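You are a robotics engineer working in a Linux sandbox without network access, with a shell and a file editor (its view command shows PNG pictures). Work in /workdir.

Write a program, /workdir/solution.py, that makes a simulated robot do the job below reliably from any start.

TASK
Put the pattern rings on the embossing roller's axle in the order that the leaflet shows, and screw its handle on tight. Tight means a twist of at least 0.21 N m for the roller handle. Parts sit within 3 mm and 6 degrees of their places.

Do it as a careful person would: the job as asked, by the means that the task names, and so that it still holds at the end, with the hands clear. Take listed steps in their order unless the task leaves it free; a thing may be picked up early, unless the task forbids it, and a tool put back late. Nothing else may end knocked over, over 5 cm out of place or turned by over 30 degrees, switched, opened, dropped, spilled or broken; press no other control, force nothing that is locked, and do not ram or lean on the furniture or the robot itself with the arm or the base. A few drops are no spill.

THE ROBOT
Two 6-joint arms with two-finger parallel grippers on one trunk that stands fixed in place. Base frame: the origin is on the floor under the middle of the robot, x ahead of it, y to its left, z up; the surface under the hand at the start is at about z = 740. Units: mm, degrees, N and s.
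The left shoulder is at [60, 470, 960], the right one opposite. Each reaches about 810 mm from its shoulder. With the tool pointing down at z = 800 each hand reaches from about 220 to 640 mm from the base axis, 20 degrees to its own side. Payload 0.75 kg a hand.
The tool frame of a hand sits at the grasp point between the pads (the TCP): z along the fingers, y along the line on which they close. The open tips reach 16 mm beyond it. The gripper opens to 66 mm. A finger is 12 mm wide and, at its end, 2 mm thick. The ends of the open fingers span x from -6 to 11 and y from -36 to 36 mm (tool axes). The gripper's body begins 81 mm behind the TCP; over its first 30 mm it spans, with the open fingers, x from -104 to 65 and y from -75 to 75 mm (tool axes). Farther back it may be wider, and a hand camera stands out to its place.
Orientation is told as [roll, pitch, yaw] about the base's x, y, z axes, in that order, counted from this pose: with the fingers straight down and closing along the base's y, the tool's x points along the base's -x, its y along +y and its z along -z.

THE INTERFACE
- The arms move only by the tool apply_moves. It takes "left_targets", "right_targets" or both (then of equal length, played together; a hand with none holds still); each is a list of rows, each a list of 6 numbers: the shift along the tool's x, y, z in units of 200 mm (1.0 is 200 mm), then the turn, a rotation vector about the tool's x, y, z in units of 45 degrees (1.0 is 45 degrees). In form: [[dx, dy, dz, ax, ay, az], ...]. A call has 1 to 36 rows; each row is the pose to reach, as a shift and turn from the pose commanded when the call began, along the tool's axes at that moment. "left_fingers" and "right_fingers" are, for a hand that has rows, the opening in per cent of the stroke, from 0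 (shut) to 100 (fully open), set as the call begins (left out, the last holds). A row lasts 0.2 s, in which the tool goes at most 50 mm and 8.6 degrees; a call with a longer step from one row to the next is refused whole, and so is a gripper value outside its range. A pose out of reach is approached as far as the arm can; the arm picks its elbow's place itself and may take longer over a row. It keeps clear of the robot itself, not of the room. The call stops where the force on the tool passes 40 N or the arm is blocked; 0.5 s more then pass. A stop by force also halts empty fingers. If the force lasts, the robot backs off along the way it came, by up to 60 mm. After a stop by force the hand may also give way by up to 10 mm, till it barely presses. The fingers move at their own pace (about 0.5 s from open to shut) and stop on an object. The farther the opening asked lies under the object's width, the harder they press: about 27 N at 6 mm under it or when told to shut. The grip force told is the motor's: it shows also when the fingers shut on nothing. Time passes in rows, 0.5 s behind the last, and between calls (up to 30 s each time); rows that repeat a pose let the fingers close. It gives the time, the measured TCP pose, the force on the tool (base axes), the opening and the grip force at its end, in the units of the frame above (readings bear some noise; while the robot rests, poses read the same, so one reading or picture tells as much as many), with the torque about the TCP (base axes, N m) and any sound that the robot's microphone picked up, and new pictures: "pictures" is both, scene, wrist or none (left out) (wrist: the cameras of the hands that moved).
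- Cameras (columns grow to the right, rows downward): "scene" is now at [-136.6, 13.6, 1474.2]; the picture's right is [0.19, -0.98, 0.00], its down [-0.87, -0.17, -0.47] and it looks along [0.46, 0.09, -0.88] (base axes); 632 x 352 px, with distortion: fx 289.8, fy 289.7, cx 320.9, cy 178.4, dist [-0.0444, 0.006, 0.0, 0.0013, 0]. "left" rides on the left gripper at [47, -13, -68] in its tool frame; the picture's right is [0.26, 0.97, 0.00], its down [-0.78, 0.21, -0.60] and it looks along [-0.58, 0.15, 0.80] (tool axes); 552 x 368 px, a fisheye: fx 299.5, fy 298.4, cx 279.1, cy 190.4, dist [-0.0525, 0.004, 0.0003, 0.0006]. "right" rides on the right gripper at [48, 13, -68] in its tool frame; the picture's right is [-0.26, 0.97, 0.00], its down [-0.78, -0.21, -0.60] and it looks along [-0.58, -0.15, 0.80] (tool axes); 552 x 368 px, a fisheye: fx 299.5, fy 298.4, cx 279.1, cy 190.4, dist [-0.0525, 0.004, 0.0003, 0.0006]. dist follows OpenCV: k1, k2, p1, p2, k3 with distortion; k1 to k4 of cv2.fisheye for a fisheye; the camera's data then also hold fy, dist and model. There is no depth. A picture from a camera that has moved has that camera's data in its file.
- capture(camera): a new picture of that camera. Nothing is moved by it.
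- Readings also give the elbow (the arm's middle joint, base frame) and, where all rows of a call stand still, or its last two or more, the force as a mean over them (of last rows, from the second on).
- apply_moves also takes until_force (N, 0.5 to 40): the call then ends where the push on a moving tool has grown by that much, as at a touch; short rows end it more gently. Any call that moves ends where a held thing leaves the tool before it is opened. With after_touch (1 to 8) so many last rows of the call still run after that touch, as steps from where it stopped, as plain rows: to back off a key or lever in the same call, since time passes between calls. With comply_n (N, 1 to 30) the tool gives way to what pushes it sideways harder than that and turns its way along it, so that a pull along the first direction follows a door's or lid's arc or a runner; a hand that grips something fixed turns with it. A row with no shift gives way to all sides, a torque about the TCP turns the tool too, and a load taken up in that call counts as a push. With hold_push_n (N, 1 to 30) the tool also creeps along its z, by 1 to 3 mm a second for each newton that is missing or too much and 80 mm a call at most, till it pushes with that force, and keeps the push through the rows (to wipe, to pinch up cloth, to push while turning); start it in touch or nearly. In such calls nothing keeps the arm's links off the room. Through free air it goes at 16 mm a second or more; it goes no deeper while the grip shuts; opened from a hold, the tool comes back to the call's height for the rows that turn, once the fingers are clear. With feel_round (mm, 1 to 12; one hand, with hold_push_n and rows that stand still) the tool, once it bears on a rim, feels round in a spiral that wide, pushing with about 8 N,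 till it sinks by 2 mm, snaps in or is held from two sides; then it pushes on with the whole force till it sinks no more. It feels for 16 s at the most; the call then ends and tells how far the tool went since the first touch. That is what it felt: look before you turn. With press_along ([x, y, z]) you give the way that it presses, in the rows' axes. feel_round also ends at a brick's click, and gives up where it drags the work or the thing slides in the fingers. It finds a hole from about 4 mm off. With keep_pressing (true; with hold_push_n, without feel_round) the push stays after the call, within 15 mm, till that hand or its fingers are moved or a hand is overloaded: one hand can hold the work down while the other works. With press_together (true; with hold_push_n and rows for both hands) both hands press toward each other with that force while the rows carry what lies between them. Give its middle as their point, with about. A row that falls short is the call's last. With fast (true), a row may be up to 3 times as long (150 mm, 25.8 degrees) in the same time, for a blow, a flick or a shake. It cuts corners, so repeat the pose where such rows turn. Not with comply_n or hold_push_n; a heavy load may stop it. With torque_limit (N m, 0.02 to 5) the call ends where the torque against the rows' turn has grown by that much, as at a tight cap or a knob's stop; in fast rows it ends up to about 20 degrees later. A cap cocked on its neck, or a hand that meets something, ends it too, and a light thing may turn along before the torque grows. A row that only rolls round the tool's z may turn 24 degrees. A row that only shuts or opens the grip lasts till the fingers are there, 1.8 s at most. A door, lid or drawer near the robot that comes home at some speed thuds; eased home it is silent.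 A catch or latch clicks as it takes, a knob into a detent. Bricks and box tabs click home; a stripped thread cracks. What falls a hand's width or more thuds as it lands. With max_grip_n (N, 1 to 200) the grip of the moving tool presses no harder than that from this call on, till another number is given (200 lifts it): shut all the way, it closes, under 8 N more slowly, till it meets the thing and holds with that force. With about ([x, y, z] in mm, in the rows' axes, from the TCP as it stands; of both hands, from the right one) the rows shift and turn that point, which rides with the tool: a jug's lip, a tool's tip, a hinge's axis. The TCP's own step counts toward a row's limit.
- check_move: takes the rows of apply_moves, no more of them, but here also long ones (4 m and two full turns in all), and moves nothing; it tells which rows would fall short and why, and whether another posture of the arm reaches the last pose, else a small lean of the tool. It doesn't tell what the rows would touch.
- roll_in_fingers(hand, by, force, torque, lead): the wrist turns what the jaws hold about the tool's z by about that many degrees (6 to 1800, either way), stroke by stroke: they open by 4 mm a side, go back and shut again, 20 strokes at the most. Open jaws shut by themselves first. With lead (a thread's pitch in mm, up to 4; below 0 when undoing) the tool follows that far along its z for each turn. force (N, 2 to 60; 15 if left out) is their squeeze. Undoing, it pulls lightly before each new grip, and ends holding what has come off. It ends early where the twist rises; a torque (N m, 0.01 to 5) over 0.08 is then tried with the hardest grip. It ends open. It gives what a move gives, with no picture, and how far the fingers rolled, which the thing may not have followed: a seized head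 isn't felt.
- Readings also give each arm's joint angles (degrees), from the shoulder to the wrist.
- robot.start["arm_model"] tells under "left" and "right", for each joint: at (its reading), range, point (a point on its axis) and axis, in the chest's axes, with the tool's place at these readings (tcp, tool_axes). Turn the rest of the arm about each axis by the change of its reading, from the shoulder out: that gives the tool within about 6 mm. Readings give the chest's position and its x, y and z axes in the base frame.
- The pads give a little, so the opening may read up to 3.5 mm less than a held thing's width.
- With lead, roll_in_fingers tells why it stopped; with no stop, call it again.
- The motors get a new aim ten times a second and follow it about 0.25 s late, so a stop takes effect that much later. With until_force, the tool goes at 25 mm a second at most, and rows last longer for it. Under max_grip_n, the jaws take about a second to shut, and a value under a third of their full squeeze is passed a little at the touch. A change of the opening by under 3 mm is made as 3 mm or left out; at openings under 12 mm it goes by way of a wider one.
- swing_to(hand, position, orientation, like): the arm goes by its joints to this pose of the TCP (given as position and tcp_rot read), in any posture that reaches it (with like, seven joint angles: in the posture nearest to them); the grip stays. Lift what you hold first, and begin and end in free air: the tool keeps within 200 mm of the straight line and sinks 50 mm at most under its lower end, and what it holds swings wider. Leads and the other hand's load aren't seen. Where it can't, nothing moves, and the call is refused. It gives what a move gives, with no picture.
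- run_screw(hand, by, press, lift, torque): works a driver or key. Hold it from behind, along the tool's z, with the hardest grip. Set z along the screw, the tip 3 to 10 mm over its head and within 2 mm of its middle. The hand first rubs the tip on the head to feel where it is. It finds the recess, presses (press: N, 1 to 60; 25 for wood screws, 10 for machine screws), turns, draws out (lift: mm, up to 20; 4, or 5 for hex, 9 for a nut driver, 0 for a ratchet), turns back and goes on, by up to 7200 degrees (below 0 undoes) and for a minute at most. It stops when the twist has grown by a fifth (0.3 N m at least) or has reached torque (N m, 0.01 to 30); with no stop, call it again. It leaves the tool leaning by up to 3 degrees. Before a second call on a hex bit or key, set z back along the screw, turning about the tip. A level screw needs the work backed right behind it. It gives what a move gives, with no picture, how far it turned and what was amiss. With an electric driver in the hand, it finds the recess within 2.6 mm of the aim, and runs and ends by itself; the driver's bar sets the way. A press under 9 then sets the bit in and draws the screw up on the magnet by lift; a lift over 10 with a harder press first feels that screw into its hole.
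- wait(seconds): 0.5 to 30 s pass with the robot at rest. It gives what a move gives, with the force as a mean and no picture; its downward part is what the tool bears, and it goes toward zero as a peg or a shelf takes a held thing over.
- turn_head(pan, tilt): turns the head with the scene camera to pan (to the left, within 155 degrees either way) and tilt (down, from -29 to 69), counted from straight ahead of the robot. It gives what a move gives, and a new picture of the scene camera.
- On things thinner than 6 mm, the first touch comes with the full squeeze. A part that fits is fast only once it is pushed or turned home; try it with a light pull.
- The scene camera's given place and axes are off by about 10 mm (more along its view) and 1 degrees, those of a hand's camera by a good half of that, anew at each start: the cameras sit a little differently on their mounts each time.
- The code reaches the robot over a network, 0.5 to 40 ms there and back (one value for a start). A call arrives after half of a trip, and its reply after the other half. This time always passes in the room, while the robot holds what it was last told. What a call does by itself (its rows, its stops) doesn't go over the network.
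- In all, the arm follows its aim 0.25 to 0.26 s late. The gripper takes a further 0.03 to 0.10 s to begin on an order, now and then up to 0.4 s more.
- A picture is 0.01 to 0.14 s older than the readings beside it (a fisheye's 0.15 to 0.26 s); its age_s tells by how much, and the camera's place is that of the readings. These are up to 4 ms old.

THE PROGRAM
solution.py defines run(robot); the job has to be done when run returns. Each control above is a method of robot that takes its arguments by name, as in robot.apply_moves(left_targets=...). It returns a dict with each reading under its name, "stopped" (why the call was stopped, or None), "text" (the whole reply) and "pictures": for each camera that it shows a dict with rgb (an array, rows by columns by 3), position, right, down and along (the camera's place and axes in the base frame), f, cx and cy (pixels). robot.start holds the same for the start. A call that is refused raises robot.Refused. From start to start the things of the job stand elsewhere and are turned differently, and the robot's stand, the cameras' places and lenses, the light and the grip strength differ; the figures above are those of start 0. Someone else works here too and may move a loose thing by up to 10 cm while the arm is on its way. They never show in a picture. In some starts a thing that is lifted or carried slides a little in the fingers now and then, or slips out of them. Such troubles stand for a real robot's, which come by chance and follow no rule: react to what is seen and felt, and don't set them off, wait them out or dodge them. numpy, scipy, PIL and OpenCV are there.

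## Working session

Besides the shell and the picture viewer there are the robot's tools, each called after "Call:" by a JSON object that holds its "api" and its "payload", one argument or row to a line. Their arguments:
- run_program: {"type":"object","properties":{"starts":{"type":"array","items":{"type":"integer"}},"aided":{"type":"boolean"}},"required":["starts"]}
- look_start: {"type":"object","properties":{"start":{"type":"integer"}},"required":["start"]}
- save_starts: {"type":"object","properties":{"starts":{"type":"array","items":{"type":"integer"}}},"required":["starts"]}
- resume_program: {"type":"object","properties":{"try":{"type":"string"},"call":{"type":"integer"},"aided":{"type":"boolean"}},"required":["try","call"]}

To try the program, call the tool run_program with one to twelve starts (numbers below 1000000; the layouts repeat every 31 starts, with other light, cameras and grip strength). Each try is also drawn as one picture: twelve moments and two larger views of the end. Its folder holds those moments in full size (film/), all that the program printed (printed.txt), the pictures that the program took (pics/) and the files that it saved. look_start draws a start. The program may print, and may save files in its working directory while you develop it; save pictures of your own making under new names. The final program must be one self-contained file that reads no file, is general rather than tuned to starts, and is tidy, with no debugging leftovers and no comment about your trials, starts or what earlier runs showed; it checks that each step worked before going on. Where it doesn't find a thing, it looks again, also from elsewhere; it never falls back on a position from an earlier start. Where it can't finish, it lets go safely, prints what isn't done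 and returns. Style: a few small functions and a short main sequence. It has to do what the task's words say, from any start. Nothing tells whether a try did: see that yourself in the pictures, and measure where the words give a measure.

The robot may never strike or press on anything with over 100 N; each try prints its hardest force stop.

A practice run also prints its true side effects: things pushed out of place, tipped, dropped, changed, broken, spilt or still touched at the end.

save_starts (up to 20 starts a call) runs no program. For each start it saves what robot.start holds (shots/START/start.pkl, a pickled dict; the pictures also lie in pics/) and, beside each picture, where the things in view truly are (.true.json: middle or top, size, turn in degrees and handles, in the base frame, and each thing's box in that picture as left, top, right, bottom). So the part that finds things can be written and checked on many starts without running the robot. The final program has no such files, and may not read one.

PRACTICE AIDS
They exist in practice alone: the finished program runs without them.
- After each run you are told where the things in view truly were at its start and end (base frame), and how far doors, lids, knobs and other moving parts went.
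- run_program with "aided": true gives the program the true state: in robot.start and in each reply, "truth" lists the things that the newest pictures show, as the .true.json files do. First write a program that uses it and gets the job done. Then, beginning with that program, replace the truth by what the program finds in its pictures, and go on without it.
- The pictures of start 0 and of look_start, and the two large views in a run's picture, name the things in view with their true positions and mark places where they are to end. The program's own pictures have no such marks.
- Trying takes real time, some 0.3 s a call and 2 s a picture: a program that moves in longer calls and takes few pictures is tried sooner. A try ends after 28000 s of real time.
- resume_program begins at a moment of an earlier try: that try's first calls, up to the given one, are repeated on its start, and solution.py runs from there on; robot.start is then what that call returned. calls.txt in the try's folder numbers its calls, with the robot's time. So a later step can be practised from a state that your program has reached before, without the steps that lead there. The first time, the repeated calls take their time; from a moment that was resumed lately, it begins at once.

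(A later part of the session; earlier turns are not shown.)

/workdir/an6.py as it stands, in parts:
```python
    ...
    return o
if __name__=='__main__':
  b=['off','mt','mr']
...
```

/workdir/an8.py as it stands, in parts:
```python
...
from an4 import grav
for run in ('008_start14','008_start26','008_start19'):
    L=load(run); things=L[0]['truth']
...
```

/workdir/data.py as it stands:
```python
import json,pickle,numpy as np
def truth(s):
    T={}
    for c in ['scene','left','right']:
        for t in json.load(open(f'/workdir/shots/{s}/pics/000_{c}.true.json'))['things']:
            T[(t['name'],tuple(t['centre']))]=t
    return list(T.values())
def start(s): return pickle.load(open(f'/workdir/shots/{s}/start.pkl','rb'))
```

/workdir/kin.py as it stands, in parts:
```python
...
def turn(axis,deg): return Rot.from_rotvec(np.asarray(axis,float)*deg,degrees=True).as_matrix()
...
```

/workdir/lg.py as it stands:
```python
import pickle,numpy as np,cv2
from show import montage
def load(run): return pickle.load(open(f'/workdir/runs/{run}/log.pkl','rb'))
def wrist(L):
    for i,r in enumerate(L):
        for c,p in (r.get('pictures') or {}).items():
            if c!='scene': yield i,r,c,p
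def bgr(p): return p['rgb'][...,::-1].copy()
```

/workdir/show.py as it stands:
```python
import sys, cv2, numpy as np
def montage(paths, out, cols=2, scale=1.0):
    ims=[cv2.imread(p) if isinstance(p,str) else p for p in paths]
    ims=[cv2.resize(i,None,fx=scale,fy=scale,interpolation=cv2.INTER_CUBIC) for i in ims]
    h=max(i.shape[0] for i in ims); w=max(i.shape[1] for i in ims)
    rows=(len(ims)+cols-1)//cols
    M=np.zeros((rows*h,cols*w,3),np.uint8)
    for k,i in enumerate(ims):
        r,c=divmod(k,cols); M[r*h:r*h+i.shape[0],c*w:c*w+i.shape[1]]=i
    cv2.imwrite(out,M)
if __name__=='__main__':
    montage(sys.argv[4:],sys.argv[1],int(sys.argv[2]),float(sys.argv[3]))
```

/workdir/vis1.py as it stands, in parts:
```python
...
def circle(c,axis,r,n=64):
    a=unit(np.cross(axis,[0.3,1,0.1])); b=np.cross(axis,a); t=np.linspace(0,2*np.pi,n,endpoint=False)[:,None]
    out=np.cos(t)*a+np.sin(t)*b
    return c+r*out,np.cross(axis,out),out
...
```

View /workdir/v/a.png

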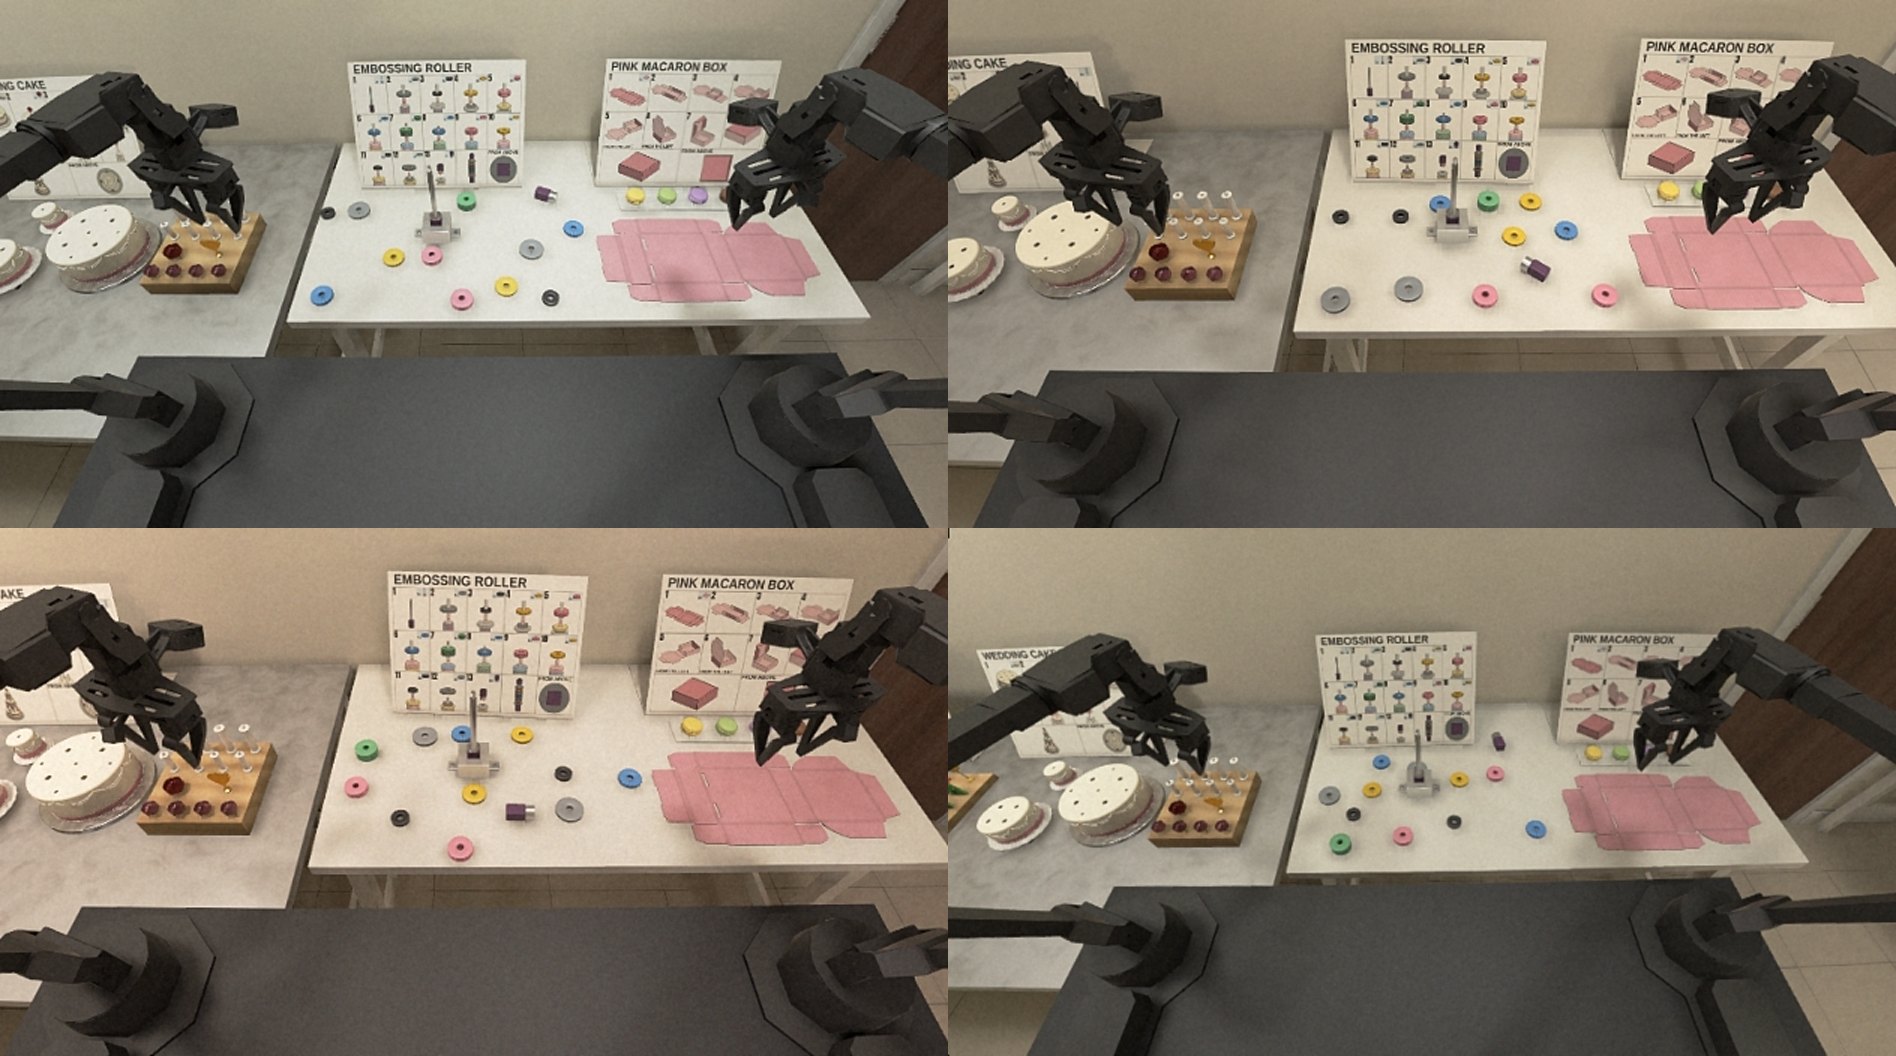

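```bash
mkdir -p /workdir/src && cd /workdir && cat > src/a_geom.py <<'EOF'
"""Stack the pattern rings on the embossing roller's axle and screw its handle on tight.

Lengths are in mm and angles in degrees. A pose is a point and a matrix whose columns are its axes.
"""
from collections import namedtuple
from itertools import product

import cv2
import numpy as np
from scipy.optimize import least_squares
from scipy.spatial.transform import Rotation

TABLE = 740.0
# Radius and height of the rings, and the leaflet's order from the collar up.
RINGS = {"grey": (28.0, 9.0), "black": (18.0, 10.0), "yellow": (24.3, 9.0),
         "pink": (24.0, 15.0), "blue": (24.2, 10.0), "green": (23.8, 22.0)}
ORDER = ["grey", "black", "yellow", "pink", "blue", "green", "blue", "pink", "yellow", "black", "grey"]
# Heights of the standing axle's collar and tip.
COLLAR, TIP = TABLE + 62, TABLE + 202

X, Y, UP = np.eye(3)
DOWNWARD = np.diag([-1.0, 1.0, -1.0])


class Trouble(Exception):
    """A step that did not work."""


def norm(v):
    return np.linalg.norm(v, axis=-1)


def unit(v):
    return v / (norm(v)[..., None] + 1e-12)


def dot(a, b):
    return np.sum(a * b, axis=-1)


def spin(vector):
    return Rotation.from_rotvec(vector, degrees=True).as_matrix()


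def spin_of(axes):
    return Rotation.from_matrix(axes).as_rotvec(degrees=True)


def euler(order, *angles):
    return Rotation.from_euler(order, np.stack(np.broadcast_arrays(*angles), -1), degrees=True).as_matrix()


def bearing(v):
    return np.degrees(np.arctan2(v[..., 1], v[..., 0]))


def level(heading):
    return euler("Z", heading) @ X


def leaning(heading, lean, roll=0.0):
    """Tool axes with the fingers leaning from straight down toward the heading."""
    return euler("ZYX", heading, -lean, roll) @ DOWNWARD


def at_height(point, z):
    return np.array([point[0], point[1], z])
EOF
cat > src/b_arm.py <<'EOF'
# ---------------------------------------------------------------- the arms

class Arm:
    """One arm, moved in true coordinates: its calibration and its joints' friction are allowed for."""

    UPPER, FORE, HAND = np.array([60.0, 0.0, 300.0]), 300.0, 199.7
    FLANGE = np.array([[0.0, 0.0, 1.0], [0.0, 1.0, 0.0], [-1.0, 0.0, 0.0]])
    # Likely size of the errors: base shift and tilt, joint zeros, camera shift and turn.
    SPREAD = np.array([8, 8, 3, 0.5, 0.5, 1.2, 0.8, 0.8, 2.5, 2.5, 2.5, 5, 5, 5, 0.4, 0.4, 0.4])
    # A joint rests this far from its command, give or take its play.
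    SAG = np.array([0.0, -0.85, -0.5, 0.0, 0.05, 0.0])
    PLAY = np.array([0.17, 0.75, 0.55, 0.17, 0.25, 0.2])
    FINEST = np.array([0.02, 0.02, 0.03, 0.08, 0.08, 0.1])

    def __init__(self, robot, side):
        self.robot, self.side, self.sign = robot, side, 1 if side == "right" else -1
        self.shoulder = np.add(robot.start["chest position"], robot.start["arm_model"][side]["point"][1])
        self.errors = np.zeros(len(self.SPREAD))
        self.lag = self.SAG + np.outer([-1, 1], self.PLAY)
        self.mount = None
        self.read(robot.start)
        self.command = self.joints.copy()

    def forward(self, joints):
        """The tool's pose as the robot reads it at these joint angles."""
        q = np.moveaxis(joints, -1, 0)
        upper = euler("ZY", self.sign * q[0], q[1])
        fore = euler("ZY", self.sign * q[0], q[1] + q[2] - 90)
        hand = fore @ euler("XYX", self.sign * q[3], q[4], self.sign * q[5])
        return self.shoulder + upper @ self.UPPER + fore @ X * self.FORE + hand @ X * self.HAND, hand @ self.FLANGE

    def inverse(self, point, axes):
        """Joint angles for a pose as the robot reads it; the arm ends stretched where it is too far."""
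        wrist = point - self.HAND * axes[:, 2] - self.shoulder
        upper, crook = norm(self.UPPER), np.arctan2(self.UPPER[0], self.UPPER[2])
        bend = np.arccos(np.clip((wrist @ wrist - upper ** 2 - self.FORE ** 2) / (2 * upper * self.FORE), -1, 1))
        lift = np.arctan2(norm(wrist[:2]), wrist[2]) - np.arctan2(np.sin(bend), upper / self.FORE + np.cos(bend))
        q2, q3 = np.degrees([lift - crook, bend + crook])
        hand = euler("ZY", bearing(wrist), q2 + q3 - 90).T @ axes @ self.FLANGE.T
        q4 = np.degrees(np.arctan(hand[1, 0] / (1e-12 - hand[2, 0])))
        rest = euler("X", -q4) @ hand
        q5, q6 = np.degrees(np.arctan2([-rest[2, 0], -rest[1, 2]], [rest[0, 0], rest[1, 1]]))
        return np.array([self.sign * bearing(wrist), q2, q3, self.sign * q4, q5, self.sign * q6])

    def tool(self, joints=None, errors=None):
        """The tool's true pose."""
        errors = self.errors if errors is None else errors
        point, axes = self.forward((self.joints if joints is None else joints) + errors[5:11])
        tilt, foot = spin([*errors[3:5], 0]), at_height(self.shoulder, TABLE)
        return (point - foot) @ tilt.T + foot + errors[:3], tilt @ axes

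    def camera(self, joints=None, errors=None):
        """The hand camera's true pose."""
        errors = self.errors if errors is None else errors
        point, axes = self.tool(joints, errors)
        return point + axes @ (self.mount[0] + errors[11:14]), axes @ self.mount[1] @ spin(errors[14:])

    def solve(self, point, axes):
        """The joint readings at which the tool truly has this pose."""
        tilt, foot = spin([*self.errors[3:5], 0]), at_height(self.shoulder, TABLE)
        return self.inverse((point - foot - self.errors[:3]) @ tilt + foot, tilt.T @ axes) - self.errors[5:11]

    def reaches(self, point, axes):
        q = self.solve(point, axes)
        return q[1] < 66 and 27 < q[2] < 165 and abs(q[3]) < 80 and 12 < abs(q[4]) < 120 and abs(q[5]) < 168

    def read(self, reply):
        self.reply = reply
        self.width = reply[self.side + "_gripper_width"]
        self.told = (np.array(reply[self.side + "_position"], float),
                     euler("xyz", *reply[self.side + "_tcp_rot"]) @ DOWNWARD)
        rough, fine = np.delete(reply[self.side + "_joint angles"], 2), self.inverse(*self.told)
        self.joints = fine if abs(fine - rough).max() < 1 else rough

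    def swing(self, point, axes):
        """Go through free air to a pose, from any posture; the commanded pose is known afterwards."""
        self.command = self.solve(point, axes) + self.SAG
        point, axes = self.forward(self.command)
        angles = Rotation.from_matrix(axes @ DOWNWARD).as_euler("xyz", degrees=True)
        self.read(self.robot.swing_to(hand=self.side, position=point.tolist(), orientation=angles.tolist(),
                                      like=np.insert(self.command, 2, 0).tolist()))

    def send(self, commands, **options):
        """Play joint commands as rows. Tells why they were stopped, if they were."""
        rows = []
        for last, q in zip([self.command, *commands], commands):
            (p0, p1), (a0, a1) = self.forward(np.array([last, q]))
            parts = 1 + int(max(norm(p1 - p0) / 46, norm(spin_of(a0.T @ a1)) / 8))
            rows += list(np.linspace(last, q, parts + 1)[1:])
        for first in range(0, len(rows), 36):
            batch = np.array(rows[first:first + 36])
            (p0, a0), (points, axes) = self.forward(self.command), self.forward(batch)
            targets = np.c_[(points - p0) @ a0 / 200, spin_of(a0.T @ axes) / 45]
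            self.read(self.robot.apply_moves(**{self.side + "_targets": targets.tolist()}, **options))
            if self.reply["stopped"]:
                self.command = self.joints.copy()
                return self.reply["stopped"]
            self.command = batch[-1]
        return None

    def follow(self, path, free=True, **options):
        """Pass through joint readings, leading each joint by its lag; in free air, learn the lags."""
        start, each = self.joints, np.arange(6)
        at, way, commands = start, np.zeros(6, int), [self.command]
        for q in path:
            moves = abs(q - at) > self.FINEST
            way = np.where(moves, np.sign(q - at), way).astype(int)
            at = np.where(moves, q, at)
            commands.append(np.where(moves, q + self.lag[(way + 1) // 2, each], commands[-1]))
        stopped = self.send(commands[1:] + commands[-1:], **options)
        if free and not stopped:
            change = (self.command - self.joints - self.lag[(way + 1) // 2, each]) * (way != 0)
            far = abs(path[-1] - start).max() > 3
            self.lag += change * (far | (np.outer([-1, 1], way) > 0))
            spread = np.clip(np.diff(self.lag, axis=0)[0], self.PLAY, 3 * self.PLAY)
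            self.lag[(1 - way) // 2, each] = self.lag[(way + 1) // 2, each] - np.where(way > 0, spread, -spread * (way < 0)) \
                - np.where(way == 0, np.diff(self.lag, axis=0)[0] * 0, 0)
        return stopped
EOF
```

```text
(no output)
```

```bash
cd /workdir && python3 - <<'EOF'
s=open('src/b_arm.py').read()
s=s[:s.index("    def follow(")]+'''    def follow(self, path, free=True, **options):
        """Pass through joint readings, leading each joint by its lag; in free air, learn the lags."""
        start = at = self.joints
        way, commands = np.zeros(6), [self.command]
        for q in path:
            moves = abs(q - at) > self.FINEST
            way, at = np.where(moves, np.sign(q - at), way), np.where(moves, q, at)
            commands.append(np.where(moves, q + self.sag + way * self.play, commands[-1]))
        stopped = self.send(commands[1:] + commands[-1:], **options)
        if free and not stopped:
            lag = self.command - self.joints
            if abs(path[-1] - start).max() < 3:
                self.play += way * (lag - self.sag - way * self.play) / 2
                self.play = np.clip(self.play, 0.5 * self.PLAY, 1.6 * self.PLAY)
            self.sag = np.where(way != 0, lag - way * self.play, self.sag)
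        return stopped

    def line(self, point, axes, step):
        """Joint readings along the straight way to a pose, slowing toward its end."""
        p0, a0 = self.tool()
        turn = spin_of(a0.T @ axes)
        count = int(max(norm(point - p0) / step, norm(turn) / 6) * 1.2) + 1
        shares = np.linspace(0, 1, count + 1)[1:]
        shares = np.minimum(1.2 * shares, 1 - 0.4 * (1 - shares))
        return [self.solve(p0 + share * (point - p0), a0 @ spin(share * turn)) for share in shares]

    def move(self, point, axes=None, step=35, within=None, **options):
        """Go straight to a pose, and on request correct until the tool is within so many mm of it."""
        axes = self.tool()[1] if axes is None else axes
        for _ in range(5):
            stopped = self.follow(self.line(point, axes, step), **options)
            if stopped:
                raise Trouble(f"the {self.side} hand was stopped: {stopped}")
            now = self.tool()
            if within is None or max(norm(now[0] - point), norm(spin_of(now[1].T @ axes))) < within:
                return

    def fingers(self, opening):
        return {self.side + "_fingers": float(np.clip(opening / 0.66, 0, 100))}

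    def grip(self, opening):
        self.send([self.command], **self.fingers(opening))

    def look(self):
        self.send([self.command], pictures="wrist")
        picture = self.reply["pictures"][self.side]
        if self.mount is None:
            place, axes = given_pose(picture)
            self.mount = (place - self.told[0]) @ self.told[1], self.told[1].T @ axes
        return View(picture, *self.camera(), self)
'''
s=s.replace("        self.lag = self.SAG + np.outer([-1, 1], self.PLAY)\n","        self.sag, self.play = self.SAG.copy(), self.PLAY.copy()\n")
s=s.replace("""        self.command = self.solve(point, axes) + self.SAG
""","""        self.sag = self.SAG.copy()
        self.command = self.solve(point, axes) + self.sag
""")
open('src/b_arm.py','w').write(s)
EOF
cat > src/c_vision.py <<'EOF'
# ---------------------------------------------------------------- finding outlines in pictures

# Points on a thing's edges: their place and direction, the normals of the two faces that meet there,
# and for the flank of a round part how far it stands out to the side.
Shape = namedtuple("Shape", "point along face other bulge")
Match = namedtuple("Match", "point axes quality")


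def shape(*parts):
    return Shape(*(np.concatenate(column) for column in zip(*parts)))


def rim(radius, z, face, count=48):
    """A circle round the z axis, where a wall meets a face that looks up (1), down (-1) or is not there (0)."""
    out = level(np.arange(count) * 360 / count)
    return out * radius + z * UP, np.cross(UP, out), out, np.tile(face * UP, (count, 1)), np.zeros(count)


def edge(start, end, face, other, count=8, bulge=0.0):
    points = np.linspace(start, end, 2 * count + 1)[1::2]
    return (points, *(np.tile(v, (count, 1)) for v in (unit(np.subtract(end, start)), face, other)),
            np.full(count, bulge))


def flanks(radius, low, high, count=8):
    return shape(*(edge(low * UP, high * UP, UP, UP, count, side * radius) for side in (-1, 1)))


def ring_shape(kind, count=64):
    """A ring, from the middle of its top."""
    radius, height = RINGS[kind]
    return shape(rim(radius, 0, 1, count), rim(radius, -height, -1, count), rim(6.5, 0, 0, count // 3))


def given_pose(picture):
    axes = np.array([picture["right"], picture["down"], picture["along"]], float).T
    return np.array(picture["position"], float), Rotation.from_matrix(axes).as_matrix()


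class View:
    """A picture, with the pose of its camera and the arm that carried it."""

    def __init__(self, picture, place, axes, arm=None):
        self.picture, self.place, self.axes, self.arm = picture, place, axes, arm
        self.joints = arm.joints.copy() if arm else None
        self.rgb = cv2.GaussianBlur(picture["rgb"].astype(np.float32), (0, 0), 0.6)

    def pixels(self, points):
        lens, k = self.picture, self.picture["dist"]
        x, y, z = np.moveaxis((points - self.place) @ self.axes, -1, 0)
        r = np.sqrt(x * x + y * y) + 1e-9
        if lens["model"] == "fisheye":
            t, terms = np.arctan2(r, z), [k[3], k[2], k[1], k[0], 1]
        else:
            t, terms = r / np.maximum(z, r / 3), [k[1], k[0], 1]
        gain = t * np.polyval(terms, t * t) / r
        return np.stack([lens["f"] * gain * x + lens["cx"], lens["fy"] * gain * y + lens["cy"]], -1)

    def holds(self, pixels, margin=2):
        return np.all((pixels > margin) & (pixels < np.array(self.rgb.shape[1::-1]) - 1 - margin), axis=-1)

    def sees(self, point, margin=10):
        return self.holds(self.pixels(point), margin)

    def sample(self, pixels, image=None):
        return cv2.remap(self.rgb if image is None else image, pixels.astype(np.float32), None, cv2.INTER_LINEAR,
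                         borderMode=cv2.BORDER_REPLICATE)

    def outline(self, form, points, axes):
        """Pixels, their normals and whether they show, for a shape set at each of several poses."""
        eye = ((self.place - points)[:, None] @ axes) - form.point
        sight = unit(eye)
        shows = (np.maximum(dot(sight, form.face), dot(sight, form.other)) > 0.12) | (form.bulge != 0)
        local = form.point + (form.bulge[:, None] * unit(np.cross(form.along, eye)) if form.bulge.any() else 0)
        back = np.swapaxes(axes, -1, -2)
        places = points[:, None] + local @ back
        pixels = self.pixels(places)
        normals = unit(self.pixels(places + 0.2 * form.along @ back) - pixels)[..., ::-1] * [1, -1]
        return pixels, normals, shows

    def grain(self, blur):
        """The direction of the edges at each pixel, as a doubled angle, strong and weak edges counting alike."""
        image = np.log(self.rgb + 25)
        image = cv2.GaussianBlur(image + 1.5 * (image - image.mean(2, keepdims=True)), (0, 0), max(0.3, 0.6 * blur))
        slope = (np.gradient(image, axis=1) + 1j * np.gradient(image, axis=0)) * max(1, 0.7 * blur)
        grain = (slope ** 2).sum(2) / ((abs(slope) ** 2).sum(2) + 0.04 ** 2)
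        return cv2.GaussianBlur(np.dstack([grain.real, grain.imag]).astype(np.float32), (0, 0), max(0.5, 0.5 * blur))

    def scores(self, form, points, axes=np.eye(3), step=2.0):
        """How well the picture's edges run along a shape at each of many places, about a step apart."""
        scores, seen = np.zeros(len(points)), np.flatnonzero(self.sees(points, 0))
        if len(seen):
            grain = self.grain(step * self.picture["f"] / np.median(norm(points[seen] - self.place)))
            for batch in np.array_split(seen, 1 + len(seen) // 3000):
                pixels, normals, shows = self.outline(form, points[batch], axes)
                doubled = np.stack([normals[..., 0] ** 2 - normals[..., 1] ** 2, 2 * normals.prod(-1)], -1)
                inside = shows & self.holds(pixels)
                total = np.sum(dot(self.sample(pixels, grain), doubled) * inside, 1)
                scores[batch] = total / np.maximum(inside.sum(1), 0.7 * shows.sum(1) + 1e-9)
        return scores

    def edges(self, pixels, normals, reach):
        """How far along each normal the nearest good edge lies, and how much it counts."""
        steps, rows = np.arange(-reach - 1, reach + 1.1, 0.5), np.arange(len(pixels))
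        lines = pixels[:, None] + steps[:, None] * normals[:, None]
        colours = np.mean([self.sample(lines + d * normals[:, None, ::-1] * [1, -1]) for d in (-1.5, 0, 1.5)], 0)
        change = (colours[:, 2:] - colours[:, :-2]) / (colours.mean((1, 2), keepdims=True) + 25)
        slope = np.sqrt(np.sum(change ** 2 + 4 * (change - change.mean(2, keepdims=True)) ** 2, 2))
        before, middle, after, steps = slope[:, :-2], slope[:, 1:-1], slope[:, 2:], steps[2:-2]
        peak = (middle >= before) & (middle >= after)
        best = rows, np.argmax(peak * np.minimum(middle, 0.1 + 0.2 * middle) * np.exp(-0.5 * (steps / reach) ** 2), 1)
        a, b, c = before[best], middle[best], after[best]
        shift = steps[best[1]] + 0.25 * np.clip((a - c) / (a - 2 * b + c - 1e-9), -2, 2)
        return shift, peak[best] * b ** 2 / (b ** 2 + 0.035 ** 2)

    def fit(self, form, point, axes, spread, reaches=(4, 3, 2, 2)):
        """Snap a shape to the picture's edges. Spread: how far it may shift along and turn about its own axes."""
        spread, change = np.array(spread, float), np.zeros(6)
        for reach in reaches:
            trials = change + 0.05 * np.eye(7, 6, -1)
            pixels, normals, shows = self.outline(form, point + trials[:, :3] @ axes.T, axes @ spin(trials[:, 3:]))
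            rates = dot(pixels[1:] - pixels[0], normals[0]).T / 0.05
            shifts, strengths = self.edges(pixels[0], normals[0], reach)
            used, step = shows[0] & self.holds(pixels[0], reach + 1), np.zeros(6)
            for scale in np.maximum(0.7, reach / np.array([1, 2, 3, 3])):
                weights = used * strengths / (1 + ((shifts - rates @ step) / scale) ** 2)
                step = np.linalg.solve((rates.T * weights) @ rates + np.diag(spread ** -2),
                                       rates.T @ (weights * shifts) - change / spread ** 2)
            change += step
        quality = weights.sum() / max(used.sum(), 0.7 * shows[0].sum(), 1)
        return Match(point + axes @ change[:3], axes @ spin(change[3:]), quality)

    def ray_to(self, point, z):
        """Where the line of sight through a point comes to a height."""
        return self.place + (point - self.place) * (z - self.place[2]) / (point[2] - self.place[2])


def grid(centre, half, step, axes=np.eye(3)):
    counts = (np.array(half) / step).astype(int)
    return centre + step * np.array(list(product(*(range(-n, n + 1) for n in counts))), float) @ axes.T


def peaks(points, scores, apart, least, most=30):
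    """The best scoring points that lie apart from each other."""
    found, scores = [], scores.copy()
    while len(found) < most and scores.max() > least:
        found.append(points[scores.argmax()])
        scores[norm(points - found[-1]) < apart] = 0
    return found
EOF
cat > build.sh <<'EOF'
#!/bin/bash
# usage: build.sh [dev file]  -> solution.py
cd /workdir; { for f in src/[a-y]_*.py; do cat $f; echo; echo; done; [ -n "$1" ] && cat "$@"; } | python3 -c "import sys; print(sys.stdin.read().rstrip())" > ${OUT:-solution.py}
EOF
chmod +x build.sh; OUT=sol.py ./build.sh
cat > dv.py <<'EOF'
from sol import *
from lg import load,wrist,bgr,montage
import data,time,sys,pickle
np.set_printoptions(precision=2,suppress=True,linewidth=200,legacy='1.25')
NAME={'guide':'grey','spacer':'black','fluted':'yellow','ribbed':'pink','beaded':'blue','quilted':'green'}
def true_rings(T): return [(k:=NAME[t['name'].split()[0]],np.r_[t['centre'][:2],TABLE+RINGS[k][1]]) for t in T if t['name'].endswith(' ring')]
def overlay(view,items,z=2,crop=None,text=''):
    im=cv2.resize(view.picture['rgb'][...,::-1],None,fx=z,fy=z,interpolation=cv2.INTER_CUBIC)
    for form,p,a in items:
        px,n,sh=view.outline(form,p[None],a)
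        for u in px[0][sh[0]]: cv2.circle(im,tuple(((u+.5)*z).astype(int)),1,(0,0,255),-1)
    if crop is not None:
        c,w,h=crop; u=(view.pixels(c)*z).astype(int) if len(c)==3 else (np.array(c)*z).astype(int); B=1500
        im=cv2.copyMakeBorder(im,B,B,B,B,0)[u[1]+B-h:u[1]+B+h,u[0]+B-w:u[0]+B+w].copy()
    cv2.putText(im,text,(3,15),0,.45,(0,0,255),1)
    return im
EOF
cat > t1.py <<'EOF'
from dv import *
rows=[]
def colour(view,top,radius):
    out=level(np.arange(0,360,15.))
    px=view.pixels(top+np.array([.55,.7,.8,1.5,1.9])[:,None,None]*radius*out); c=view.sample(px)
    body=np.median(c[:3].reshape(-1,3),0); white=np.percentile(c[3:].reshape(-1,3),70,axis=0)
    hole=view.sample(view.pixels(top+np.array([0,2,4.])[:,None,None]*out)).reshape(-1,3)
    return np.log((body+10)/(white+10)),np.percentile(hole.mean(1),20)/body.mean(),white.mean()
views=[]
for s in range(31):
    st=data.start(s); R=true_rings(data.truth(s))
    for c in('left','right'): views.append((s,View(st['pictures'][c],*given_pose(st['pictures'][c])),R))
for s,v,R in views:
    for kind,top in R:
        if not v.sees(top,15) or norm(top-v.place)>600: continue
        g=grid(top,(40,40,0),2.); sc=v.scores(ring_shape(kind,24),g); m=v.fit(ring_shape(kind),g[sc.argmax()],np.eye(3),(20,20,20,2,2,.01))
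        col,h,w=colour(v,m.point,RINGS[kind][0]); rows.append((list(RINGS).index(kind),sc.max(),m.quality,*col,h,w,norm(m.point-v.place)/norm(v.ray_to(m.point,top[2])-v.place),norm(top-v.place)))
rows=np.array(rows); np.save('v/col.npy',rows)
for k,n in enumerate(RINGS):
    r=rows[(rows[:,0]==k)]; good=r[(r[:,1]>.4)&(r[:,2]>.55)]; print(n,len(r),len(good))
    f=np.c_[good[:,1:3],good[:,3]-good[:,4],good[:,5]-good[:,4],good[:,3:6].mean(1),good[:,6:]]
    print(np.percentile(f,[3,50,97],axis=0))
EOF
time python3 t1.py
```

```text
grey 105 77
[[  0.57   0.59  -0.04  -0.04  -0.42   0.31 168.43   0.96 336.39]
 [  0.77   0.82  -0.01   0.03  -0.32   0.64 218.42   1.01 436.69]
 [  0.82   0.88   0.06   0.06  -0.2    0.83 252.25   1.07 578.36]]
black 101 78
[[  0.65   0.68  -0.02  -0.03  -1.09   0.36 152.24   0.98 335.64]
 [  0.86   0.79   0.01   0.03  -0.93   1.08 208.52   1.03 428.15]
 [  0.93   0.93   0.08   0.06  -0.74   1.45 245.59   1.08 565.11]]
yellow 107 87
[[  0.52   0.64   0.05  -0.91  -0.42   0.39 157.83   0.97 348.54]
 [  0.93   0.86   0.12  -0.76  -0.33   0.58 218.74   1.03 442.98]
 [  0.97   0.97   0.17  -0.57  -0.22   0.76 248.48   1.08 563.26]]
pink 103 94
[[  0.52   0.66   0.18   0.06  -0.33   0.26 155.76   0.98 334.21]
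 [  0.84   0.86   0.34   0.12  -0.16   0.39 207.94   1.03 429.89]
 [  0.89   0.93   0.39   0.15  -0.07   0.64 249.04   1.09 548.43]]
blue 101 79
[[  0.54   0.63  -0.36   0.21  -0.46   0.35 164.75   0.98 343.35]
 [  0.89   0.82  -0.32   0.31  -0.35   0.54 207.76   1.03 450.03]
 [  0.92   0.92  -0.27   0.36  -0.26   0.83 249.93   1.09 589.95]]
green 57 40
[[  0.45   0.63  -0.38  -0.25  -0.46   0.21 165.86   0.96 327.75]
 [  0.86   0.87  -0.35  -0.22  -0.32   0.28 197.98   1.01 437.33]
 [  0.89   0.92  -0.28  -0.18  -0.22   0.48 245.41   1.08 567.7 ]]
real	0m25.365s
user	0m24.169s
sys	0m1.171s
```

```bash
cd /workdir && cat > t2.py <<'EOF'
from dv import *
CAL={'008_start14':('right',[-6.19,-3.07,4.08],[-.3,-.01,-.06]),'008_start26':('left',[-.9,1.92,-8.15],[-.08,.04,-.11]),'008_start19':('right',[3.09,-.95,.98],[.34,-.17,-.5])}
def toolview(run):
    side,mt,mr=CAL[run]; s=1 if side=='right' else -1; L=load(run); P=[(r,p) for i,r,c,p in wrist(L) if i>0]
    r,p=P[0]; A=(euler('xyz',*r[side+'_tcp_rot'])@DOWNWARD).T@given_pose(p)[1]
    rgb=np.percentile([p['rgb'] for r,p in P],75,axis=0).astype(np.uint8)
    return View(dict(p,rgb=rgb),np.array([47.56,12.6*s,-67.9])+A@mt,A@spin(mr))
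if __name__=='__main__':
    ims=[]
    for run in CAL:
        v=toolview(run); print(v.place)
        v.picture['rgb']=(255*(v.picture['rgb']/255.)**.6).astype(np.uint8)
        for s in(-1,1):
            f=shape(*[edge(np.array([x,33*s,-10.]),np.array([x,33*s,16.]),X,-UP,26) for x in(-6,0,6,11)],*[edge(np.array([-6,33*s,z]),np.array([11,33*s,z]),X,-UP,17) for z in(0,16.)])
            ims.append(overlay(v,[(f,np.zeros(3),np.eye(3))],5,(np.array([2,33*s,4.]),310,260)))
    montage([ims[i] for i in(0,2,4,1,3,5)],'v/a.png',3,1)
EOF
python3 t2.py
```

```text
[ 49.18   6.62 -62.8 ]
[ 50.53 -14.33 -75.59]
[ 46.95  15.63 -66.55]
```

View /workdir/v/a.png

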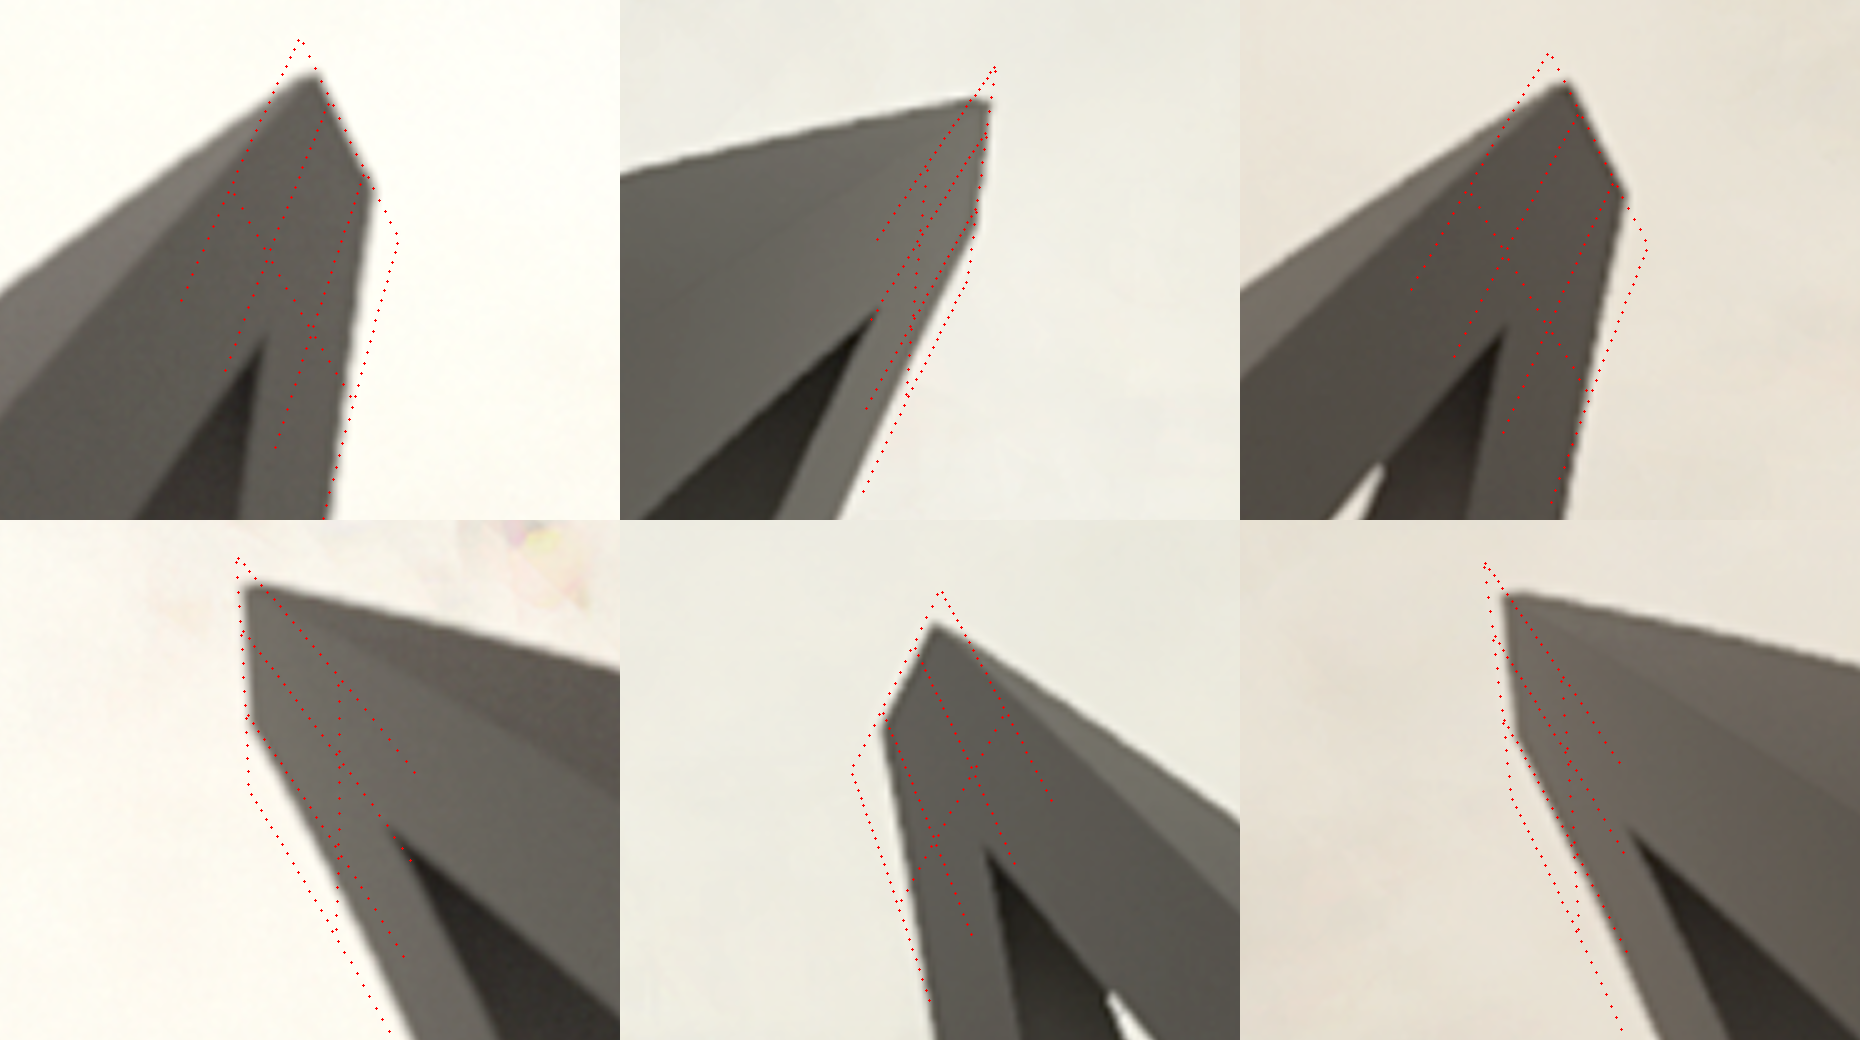

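```bash
cd /workdir && cat > t3.py <<'EOF'
from t2 import *
V=[toolview(r) for r in CAL]
for v in V: v.rgb=cv2.GaussianBlur(v.picture['rgb'].astype(np.float32),(0,0),.6)
def fing(x,s):
    m=np.array([1,s,1.])
    a=np.array([x[0],33,x[1]]); b=np.array([x[2],33,x[1]]); c=np.array([x[2],33+x[6],x[1]])
    return shape(edge(a*m,b*m,X,-UP,8),edge(a*m,np.array([x[3],33,-4])*m,X,-UP,12),edge(c*m,np.array([x[4],x[5],-4])*m,X,-UP,12))
x=np.array([-1,16,8.5,-6.3,14,44,1.5])
for it,reach in enumerate((14,10,6,4,3,3)):
    T=[]
    for v in V:
        for s in(-1,1):
            px,n,_=v.outline(fing(x,s),np.zeros((1,3)),np.eye(3)); sh,w=v.edges(px[0],n[0],reach); T.append((v,s,px[0]+sh[:,None]*n[0],n[0],w))
    def res(y):
        return np.concatenate([dot(v.outline(fing(y[:7],s),y[None,7+3*(k//2):10+3*(k//2)],np.eye(3))[0][0]-t,n)*w for k,(v,s,t,n,w) in enumerate(T)]+[y[7:]/.7,[(y[6]-1.5)/.3]])
    o=least_squares(res,np.r_[x,np.zeros(9)],loss='soft_l1'); x=o.x[:7]; print(x,o.x[7:],np.median(abs(o.fun)))
ims=[overlay(v,[(fing(x,s),o.x[7+3*k:10+3*k],np.eye(3))],3,(np.array([2,33*s,4.]),190,150)) for s in(-1,1) for k,v in enumerate(V)]
montage(ims,'v/a.png',3,1)
EOF
python3 t3.py
```

```text
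[-1.26 15.54  8.63 -4.79 12.18 44.29  1.53] [ 0.05  0.43  0.06 -0.07  0.11 -0.27  0.02  0.81  0.1 ] 0.3278058528349091
[-1.26 15.53  8.62 -4.9  12.52 43.09  1.51] [ 0.06  0.44  0.09 -0.07  0.12 -0.28  0.01  0.79  0.1 ] 0.28353983713534886
[-1.26 15.53  8.61 -4.89 12.53 43.06  1.51] [ 0.06  0.44  0.09 -0.07  0.12 -0.27  0.01  0.79  0.1 ] 0.29181257214265355
[-1.24 15.53  8.61 -4.93 12.51 43.12  1.52] [ 0.07  0.43  0.07 -0.07  0.12 -0.28 -0.    0.78  0.13] 0.2887104665338576
[-1.22 15.54  8.6  -5.04 12.45 43.29  1.52] [ 0.08  0.43  0.06 -0.05  0.12 -0.31 -0.03  0.72  0.21] 0.24594706020713283
[-1.23 15.54  8.61 -5.04 12.44 43.32  1.52] [ 0.08  0.43  0.05 -0.05  0.12 -0.3  -0.03  0.72  0.2 ] 0.24197180980870325
```

View /workdir/v/a.png

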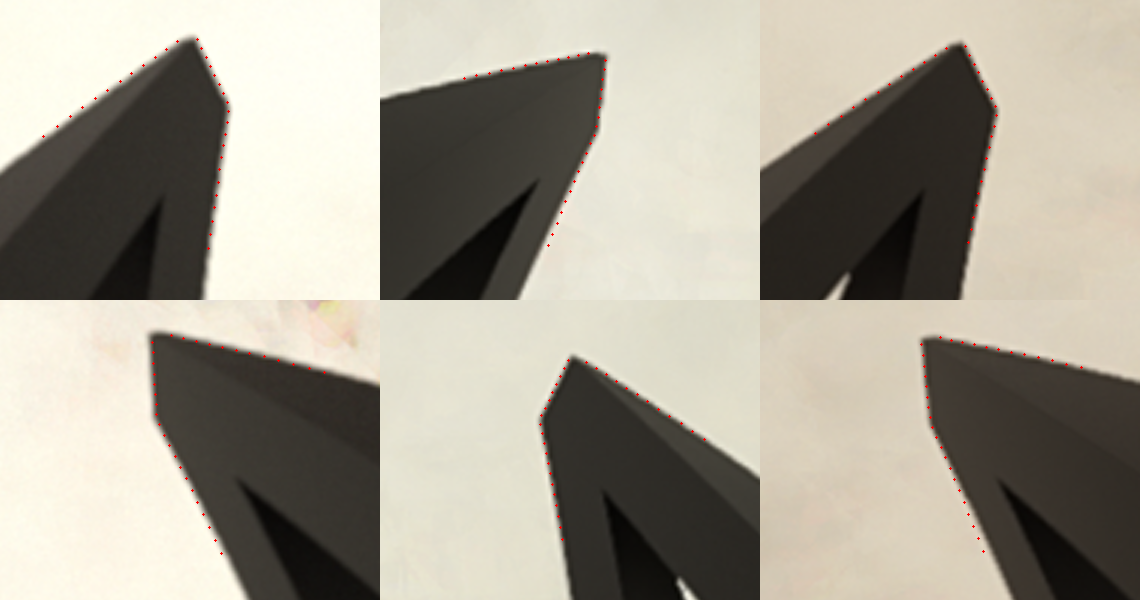

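```bash
cd /workdir && sed -i 's/np.array(\[x\[3\],33,-4\])/np.array([x[3],x[7],-4])/; s/14,44,1.5\])/14,44,1.5,33])/; s/y\[:7\],s),y\[None,7+3\*(k\/\/2):10+3\*(k\/\/2)\]/y[:8],s),y[None,8+3*(k\/\/2):11+3*(k\/\/2)]/; s/\[y\[7:\]\/.7/[y[8:]\/.7/; s/x=o.x\[:7\]; print(x,o.x\[7:\]/x=o.x[:8]; print(x,o.x[8:]/; s/o.x\[7+3\*k:10+3\*k\]/o.x[8+3*k:11+3*k]/' t3.py && python3 t3.py | tail -1
cat > src/d_find.py <<'EOF'
# ---------------------------------------------------------------- the things in a picture

# A ring's colour against the table: log of red over green, of blue over green, and of brightness.
TINTS = {"grey": (0.0, 0.03, -0.32), "black": (0.01, 0.03, -0.95), "yellow": (0.12, -0.76, -0.33),
         "pink": (0.34, 0.12, -0.16), "blue": (-0.32, 0.31, -0.35), "green": (-0.35, -0.22, -0.32)}
FIELD = grid(np.array([480, 0, TABLE + 12]), (320, 520, 0), 3.5)
FINGERS = shape(*(edge(np.multiply(a, (1, side, 1)), np.multiply(b, (1, side, 1)), X, -UP, 10)
                  for side in (-1, 1) for a, b in (((-1.2, 33, 15.6), (8.6, 33, 15.6)),
                                                   ((-1.2, 33, 15.6), (-5.6, 33.8, -4)),
                                                   ((8.6, 34.5, 15.6), (12.4, 43.3, -4)))))


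def colours_round(view, point, radii, axes=np.eye(3)):
    around = level(np.arange(0, 360, 15.0)) @ axes.T
    return view.sample(view.pixels(point + np.array(radii)[:, None, None] * around)).reshape(-1, 3)


def ring_colour(view, top, radius):
    """Which of the rings' colours a disc on the table has, if any."""
    body = np.median(colours_round(view, top, radius * np.array([0.55, 0.7, 0.8])), 0)
    white = np.percentile(colours_round(view, top, radius * np.array([1.5, 1.9])), 70, axis=0)
    red, green, blue = np.log((body + 10) / (white + 10))
    gaps = {kind: norm(np.subtract((red - green, blue - green, (red + green + blue) / 3), tint) * (1, 1, 0.4))
            for kind, tint in TINTS.items()}
    return min(gaps, key=gaps.get) if min(gaps.values()) < 0.3 else None


def has_hole(view, top):
    hole, body = (colours_round(view, top, radii).mean(1) for radii in ((1, 3, 5), (11, 14)))
    return np.percentile(hole, 10) < 0.85 * np.median(body)


def ring_near(view, kind, near, half):
    """The ring of this colour that lies on the table near a place, or None."""
    top, step = at_height(near, TABLE + RINGS[kind][1]), max(1.0, norm(near - view.place) / 250)
    places = grid(top, (half, half, 0), step)
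    for place in peaks(places, view.scores(ring_shape(kind, 32), places, step=step), 12, 0.35, 3):
        ring = view.fit(ring_shape(kind), place, np.eye(3), (20, 20, 20, 1.5, 1.5, 0.01))
        size = norm(view.ray_to(ring.point, top[2]) - view.place) / norm(ring.point - view.place)
        if (ring.quality > 0.55 and 0.85 < size < 1.12 and ring_colour(view, ring.point, RINGS[kind][0]) == kind
                and (kind == "black" or has_hole(view, ring.point))):
            return ring.point
    return None


def rings_in(view):
    """Colour and top of each ring that shows on the table."""
    sight = FIELD - view.place
    places = FIELD[(-sight[:, 2] > 0.4 * norm(sight))]
    radii = (18, 24, 28)
    scores = np.array([view.scores(shape(rim(radius, 0, 1, 18)), places, step=3.5) for radius in radii])
    found = []
    for place in peaks(places, scores.max(0), 25, 0.45):
        kind = ring_colour(view, place, radii[scores[:, norm(places - place).argmin()].argmax()])
        top = ring_near(view, kind, place, 10) if kind else None
        if top is not None:
            found.append((kind, top))
    return found


def grasp_point_in(views):
    """The grasp point in the hand camera's frame, from its open fingers, which stay dark in all the views."""
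    picture = dict(views[0].picture, rgb=np.percentile([view.picture["rgb"] for view in views], 75, axis=0))
    view = View(picture, *views[0].arm.mount)
    places = grid(np.zeros(3), (15, 15, 18), 1.5)
    near = places[view.scores(FINGERS, places, step=1.5).argmax()]
    fingers = view.fit(FINGERS, near, np.eye(3), (9, 9, 9, 0.01, 0.01, 0.01), (8, 5, 3, 2, 2))
    return (fingers.point - view.place) @ view.axes if fingers.quality > 0.5 else None
EOF
OUT=sol.py ./build.sh; cat > t4.py <<'EOF'
from dv import *
ims=[];tot=np.zeros(3,int);t0=time.time();n=0
V=[]
for s in range(0,31,2):
    st=data.start(s); R=true_rings(data.truth(s))
    for c in('left','right'): V.append((f'{s}{c}',View(st['pictures'][c],*given_pose(st['pictures'][c])),R))
for run in ('008_start14','008_start26','008_start19','007_start12','007_start5','007_start6','007_start13','007_start16'):
    L=load(run); p=L[1]['pictures']['scene']; V.append((run,View(p,*given_pose(p)),true_rings(L[0]['truth'])))
for name,v,R in V:
    F=rings_in(v); n+=1
    good=[any(k==kk and norm(v.ray_to(p,t[2])-t)<55 for kk,t in R) for k,p in F]
    vis=sum(bool(v.sees(t,15)) for k,t in R); tot+=[sum(good),len(F)-sum(good),vis]
    if not all(good) or sum(good)<vis-1: ims.append(overlay(v,[(ring_shape(k,24),p,np.eye(3)) for k,p in F],1,text=f'{name} {sum(good)}/{vis} '+' '.join(k for (k,p),g in zip(F,good) if not g)))
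    if name[0]=='0' and len(name)>8: print(name,sum(good),len(F))
print(tot,(time.time()-t0)/n,len(ims)); montage(ims[:12],'v/a.png',3,1)
EOF
python3 t4.py
```

```text
[-1.33 15.63  8.57 -8.48 12.05 44.45  1.54 34.97] [ 0.04  0.34  0.1  -0.09  0.31 -0.2   0.04  0.6   0.08] 0.11477477136298499
008_start14 11 12
008_start26 11 11
008_start19 11 11
007_start12 10 10
007_start5 11 11
007_start6 11 11
007_start13 11 11
007_start16 11 11
[335   8 399] 0.9999275028705596 22
```

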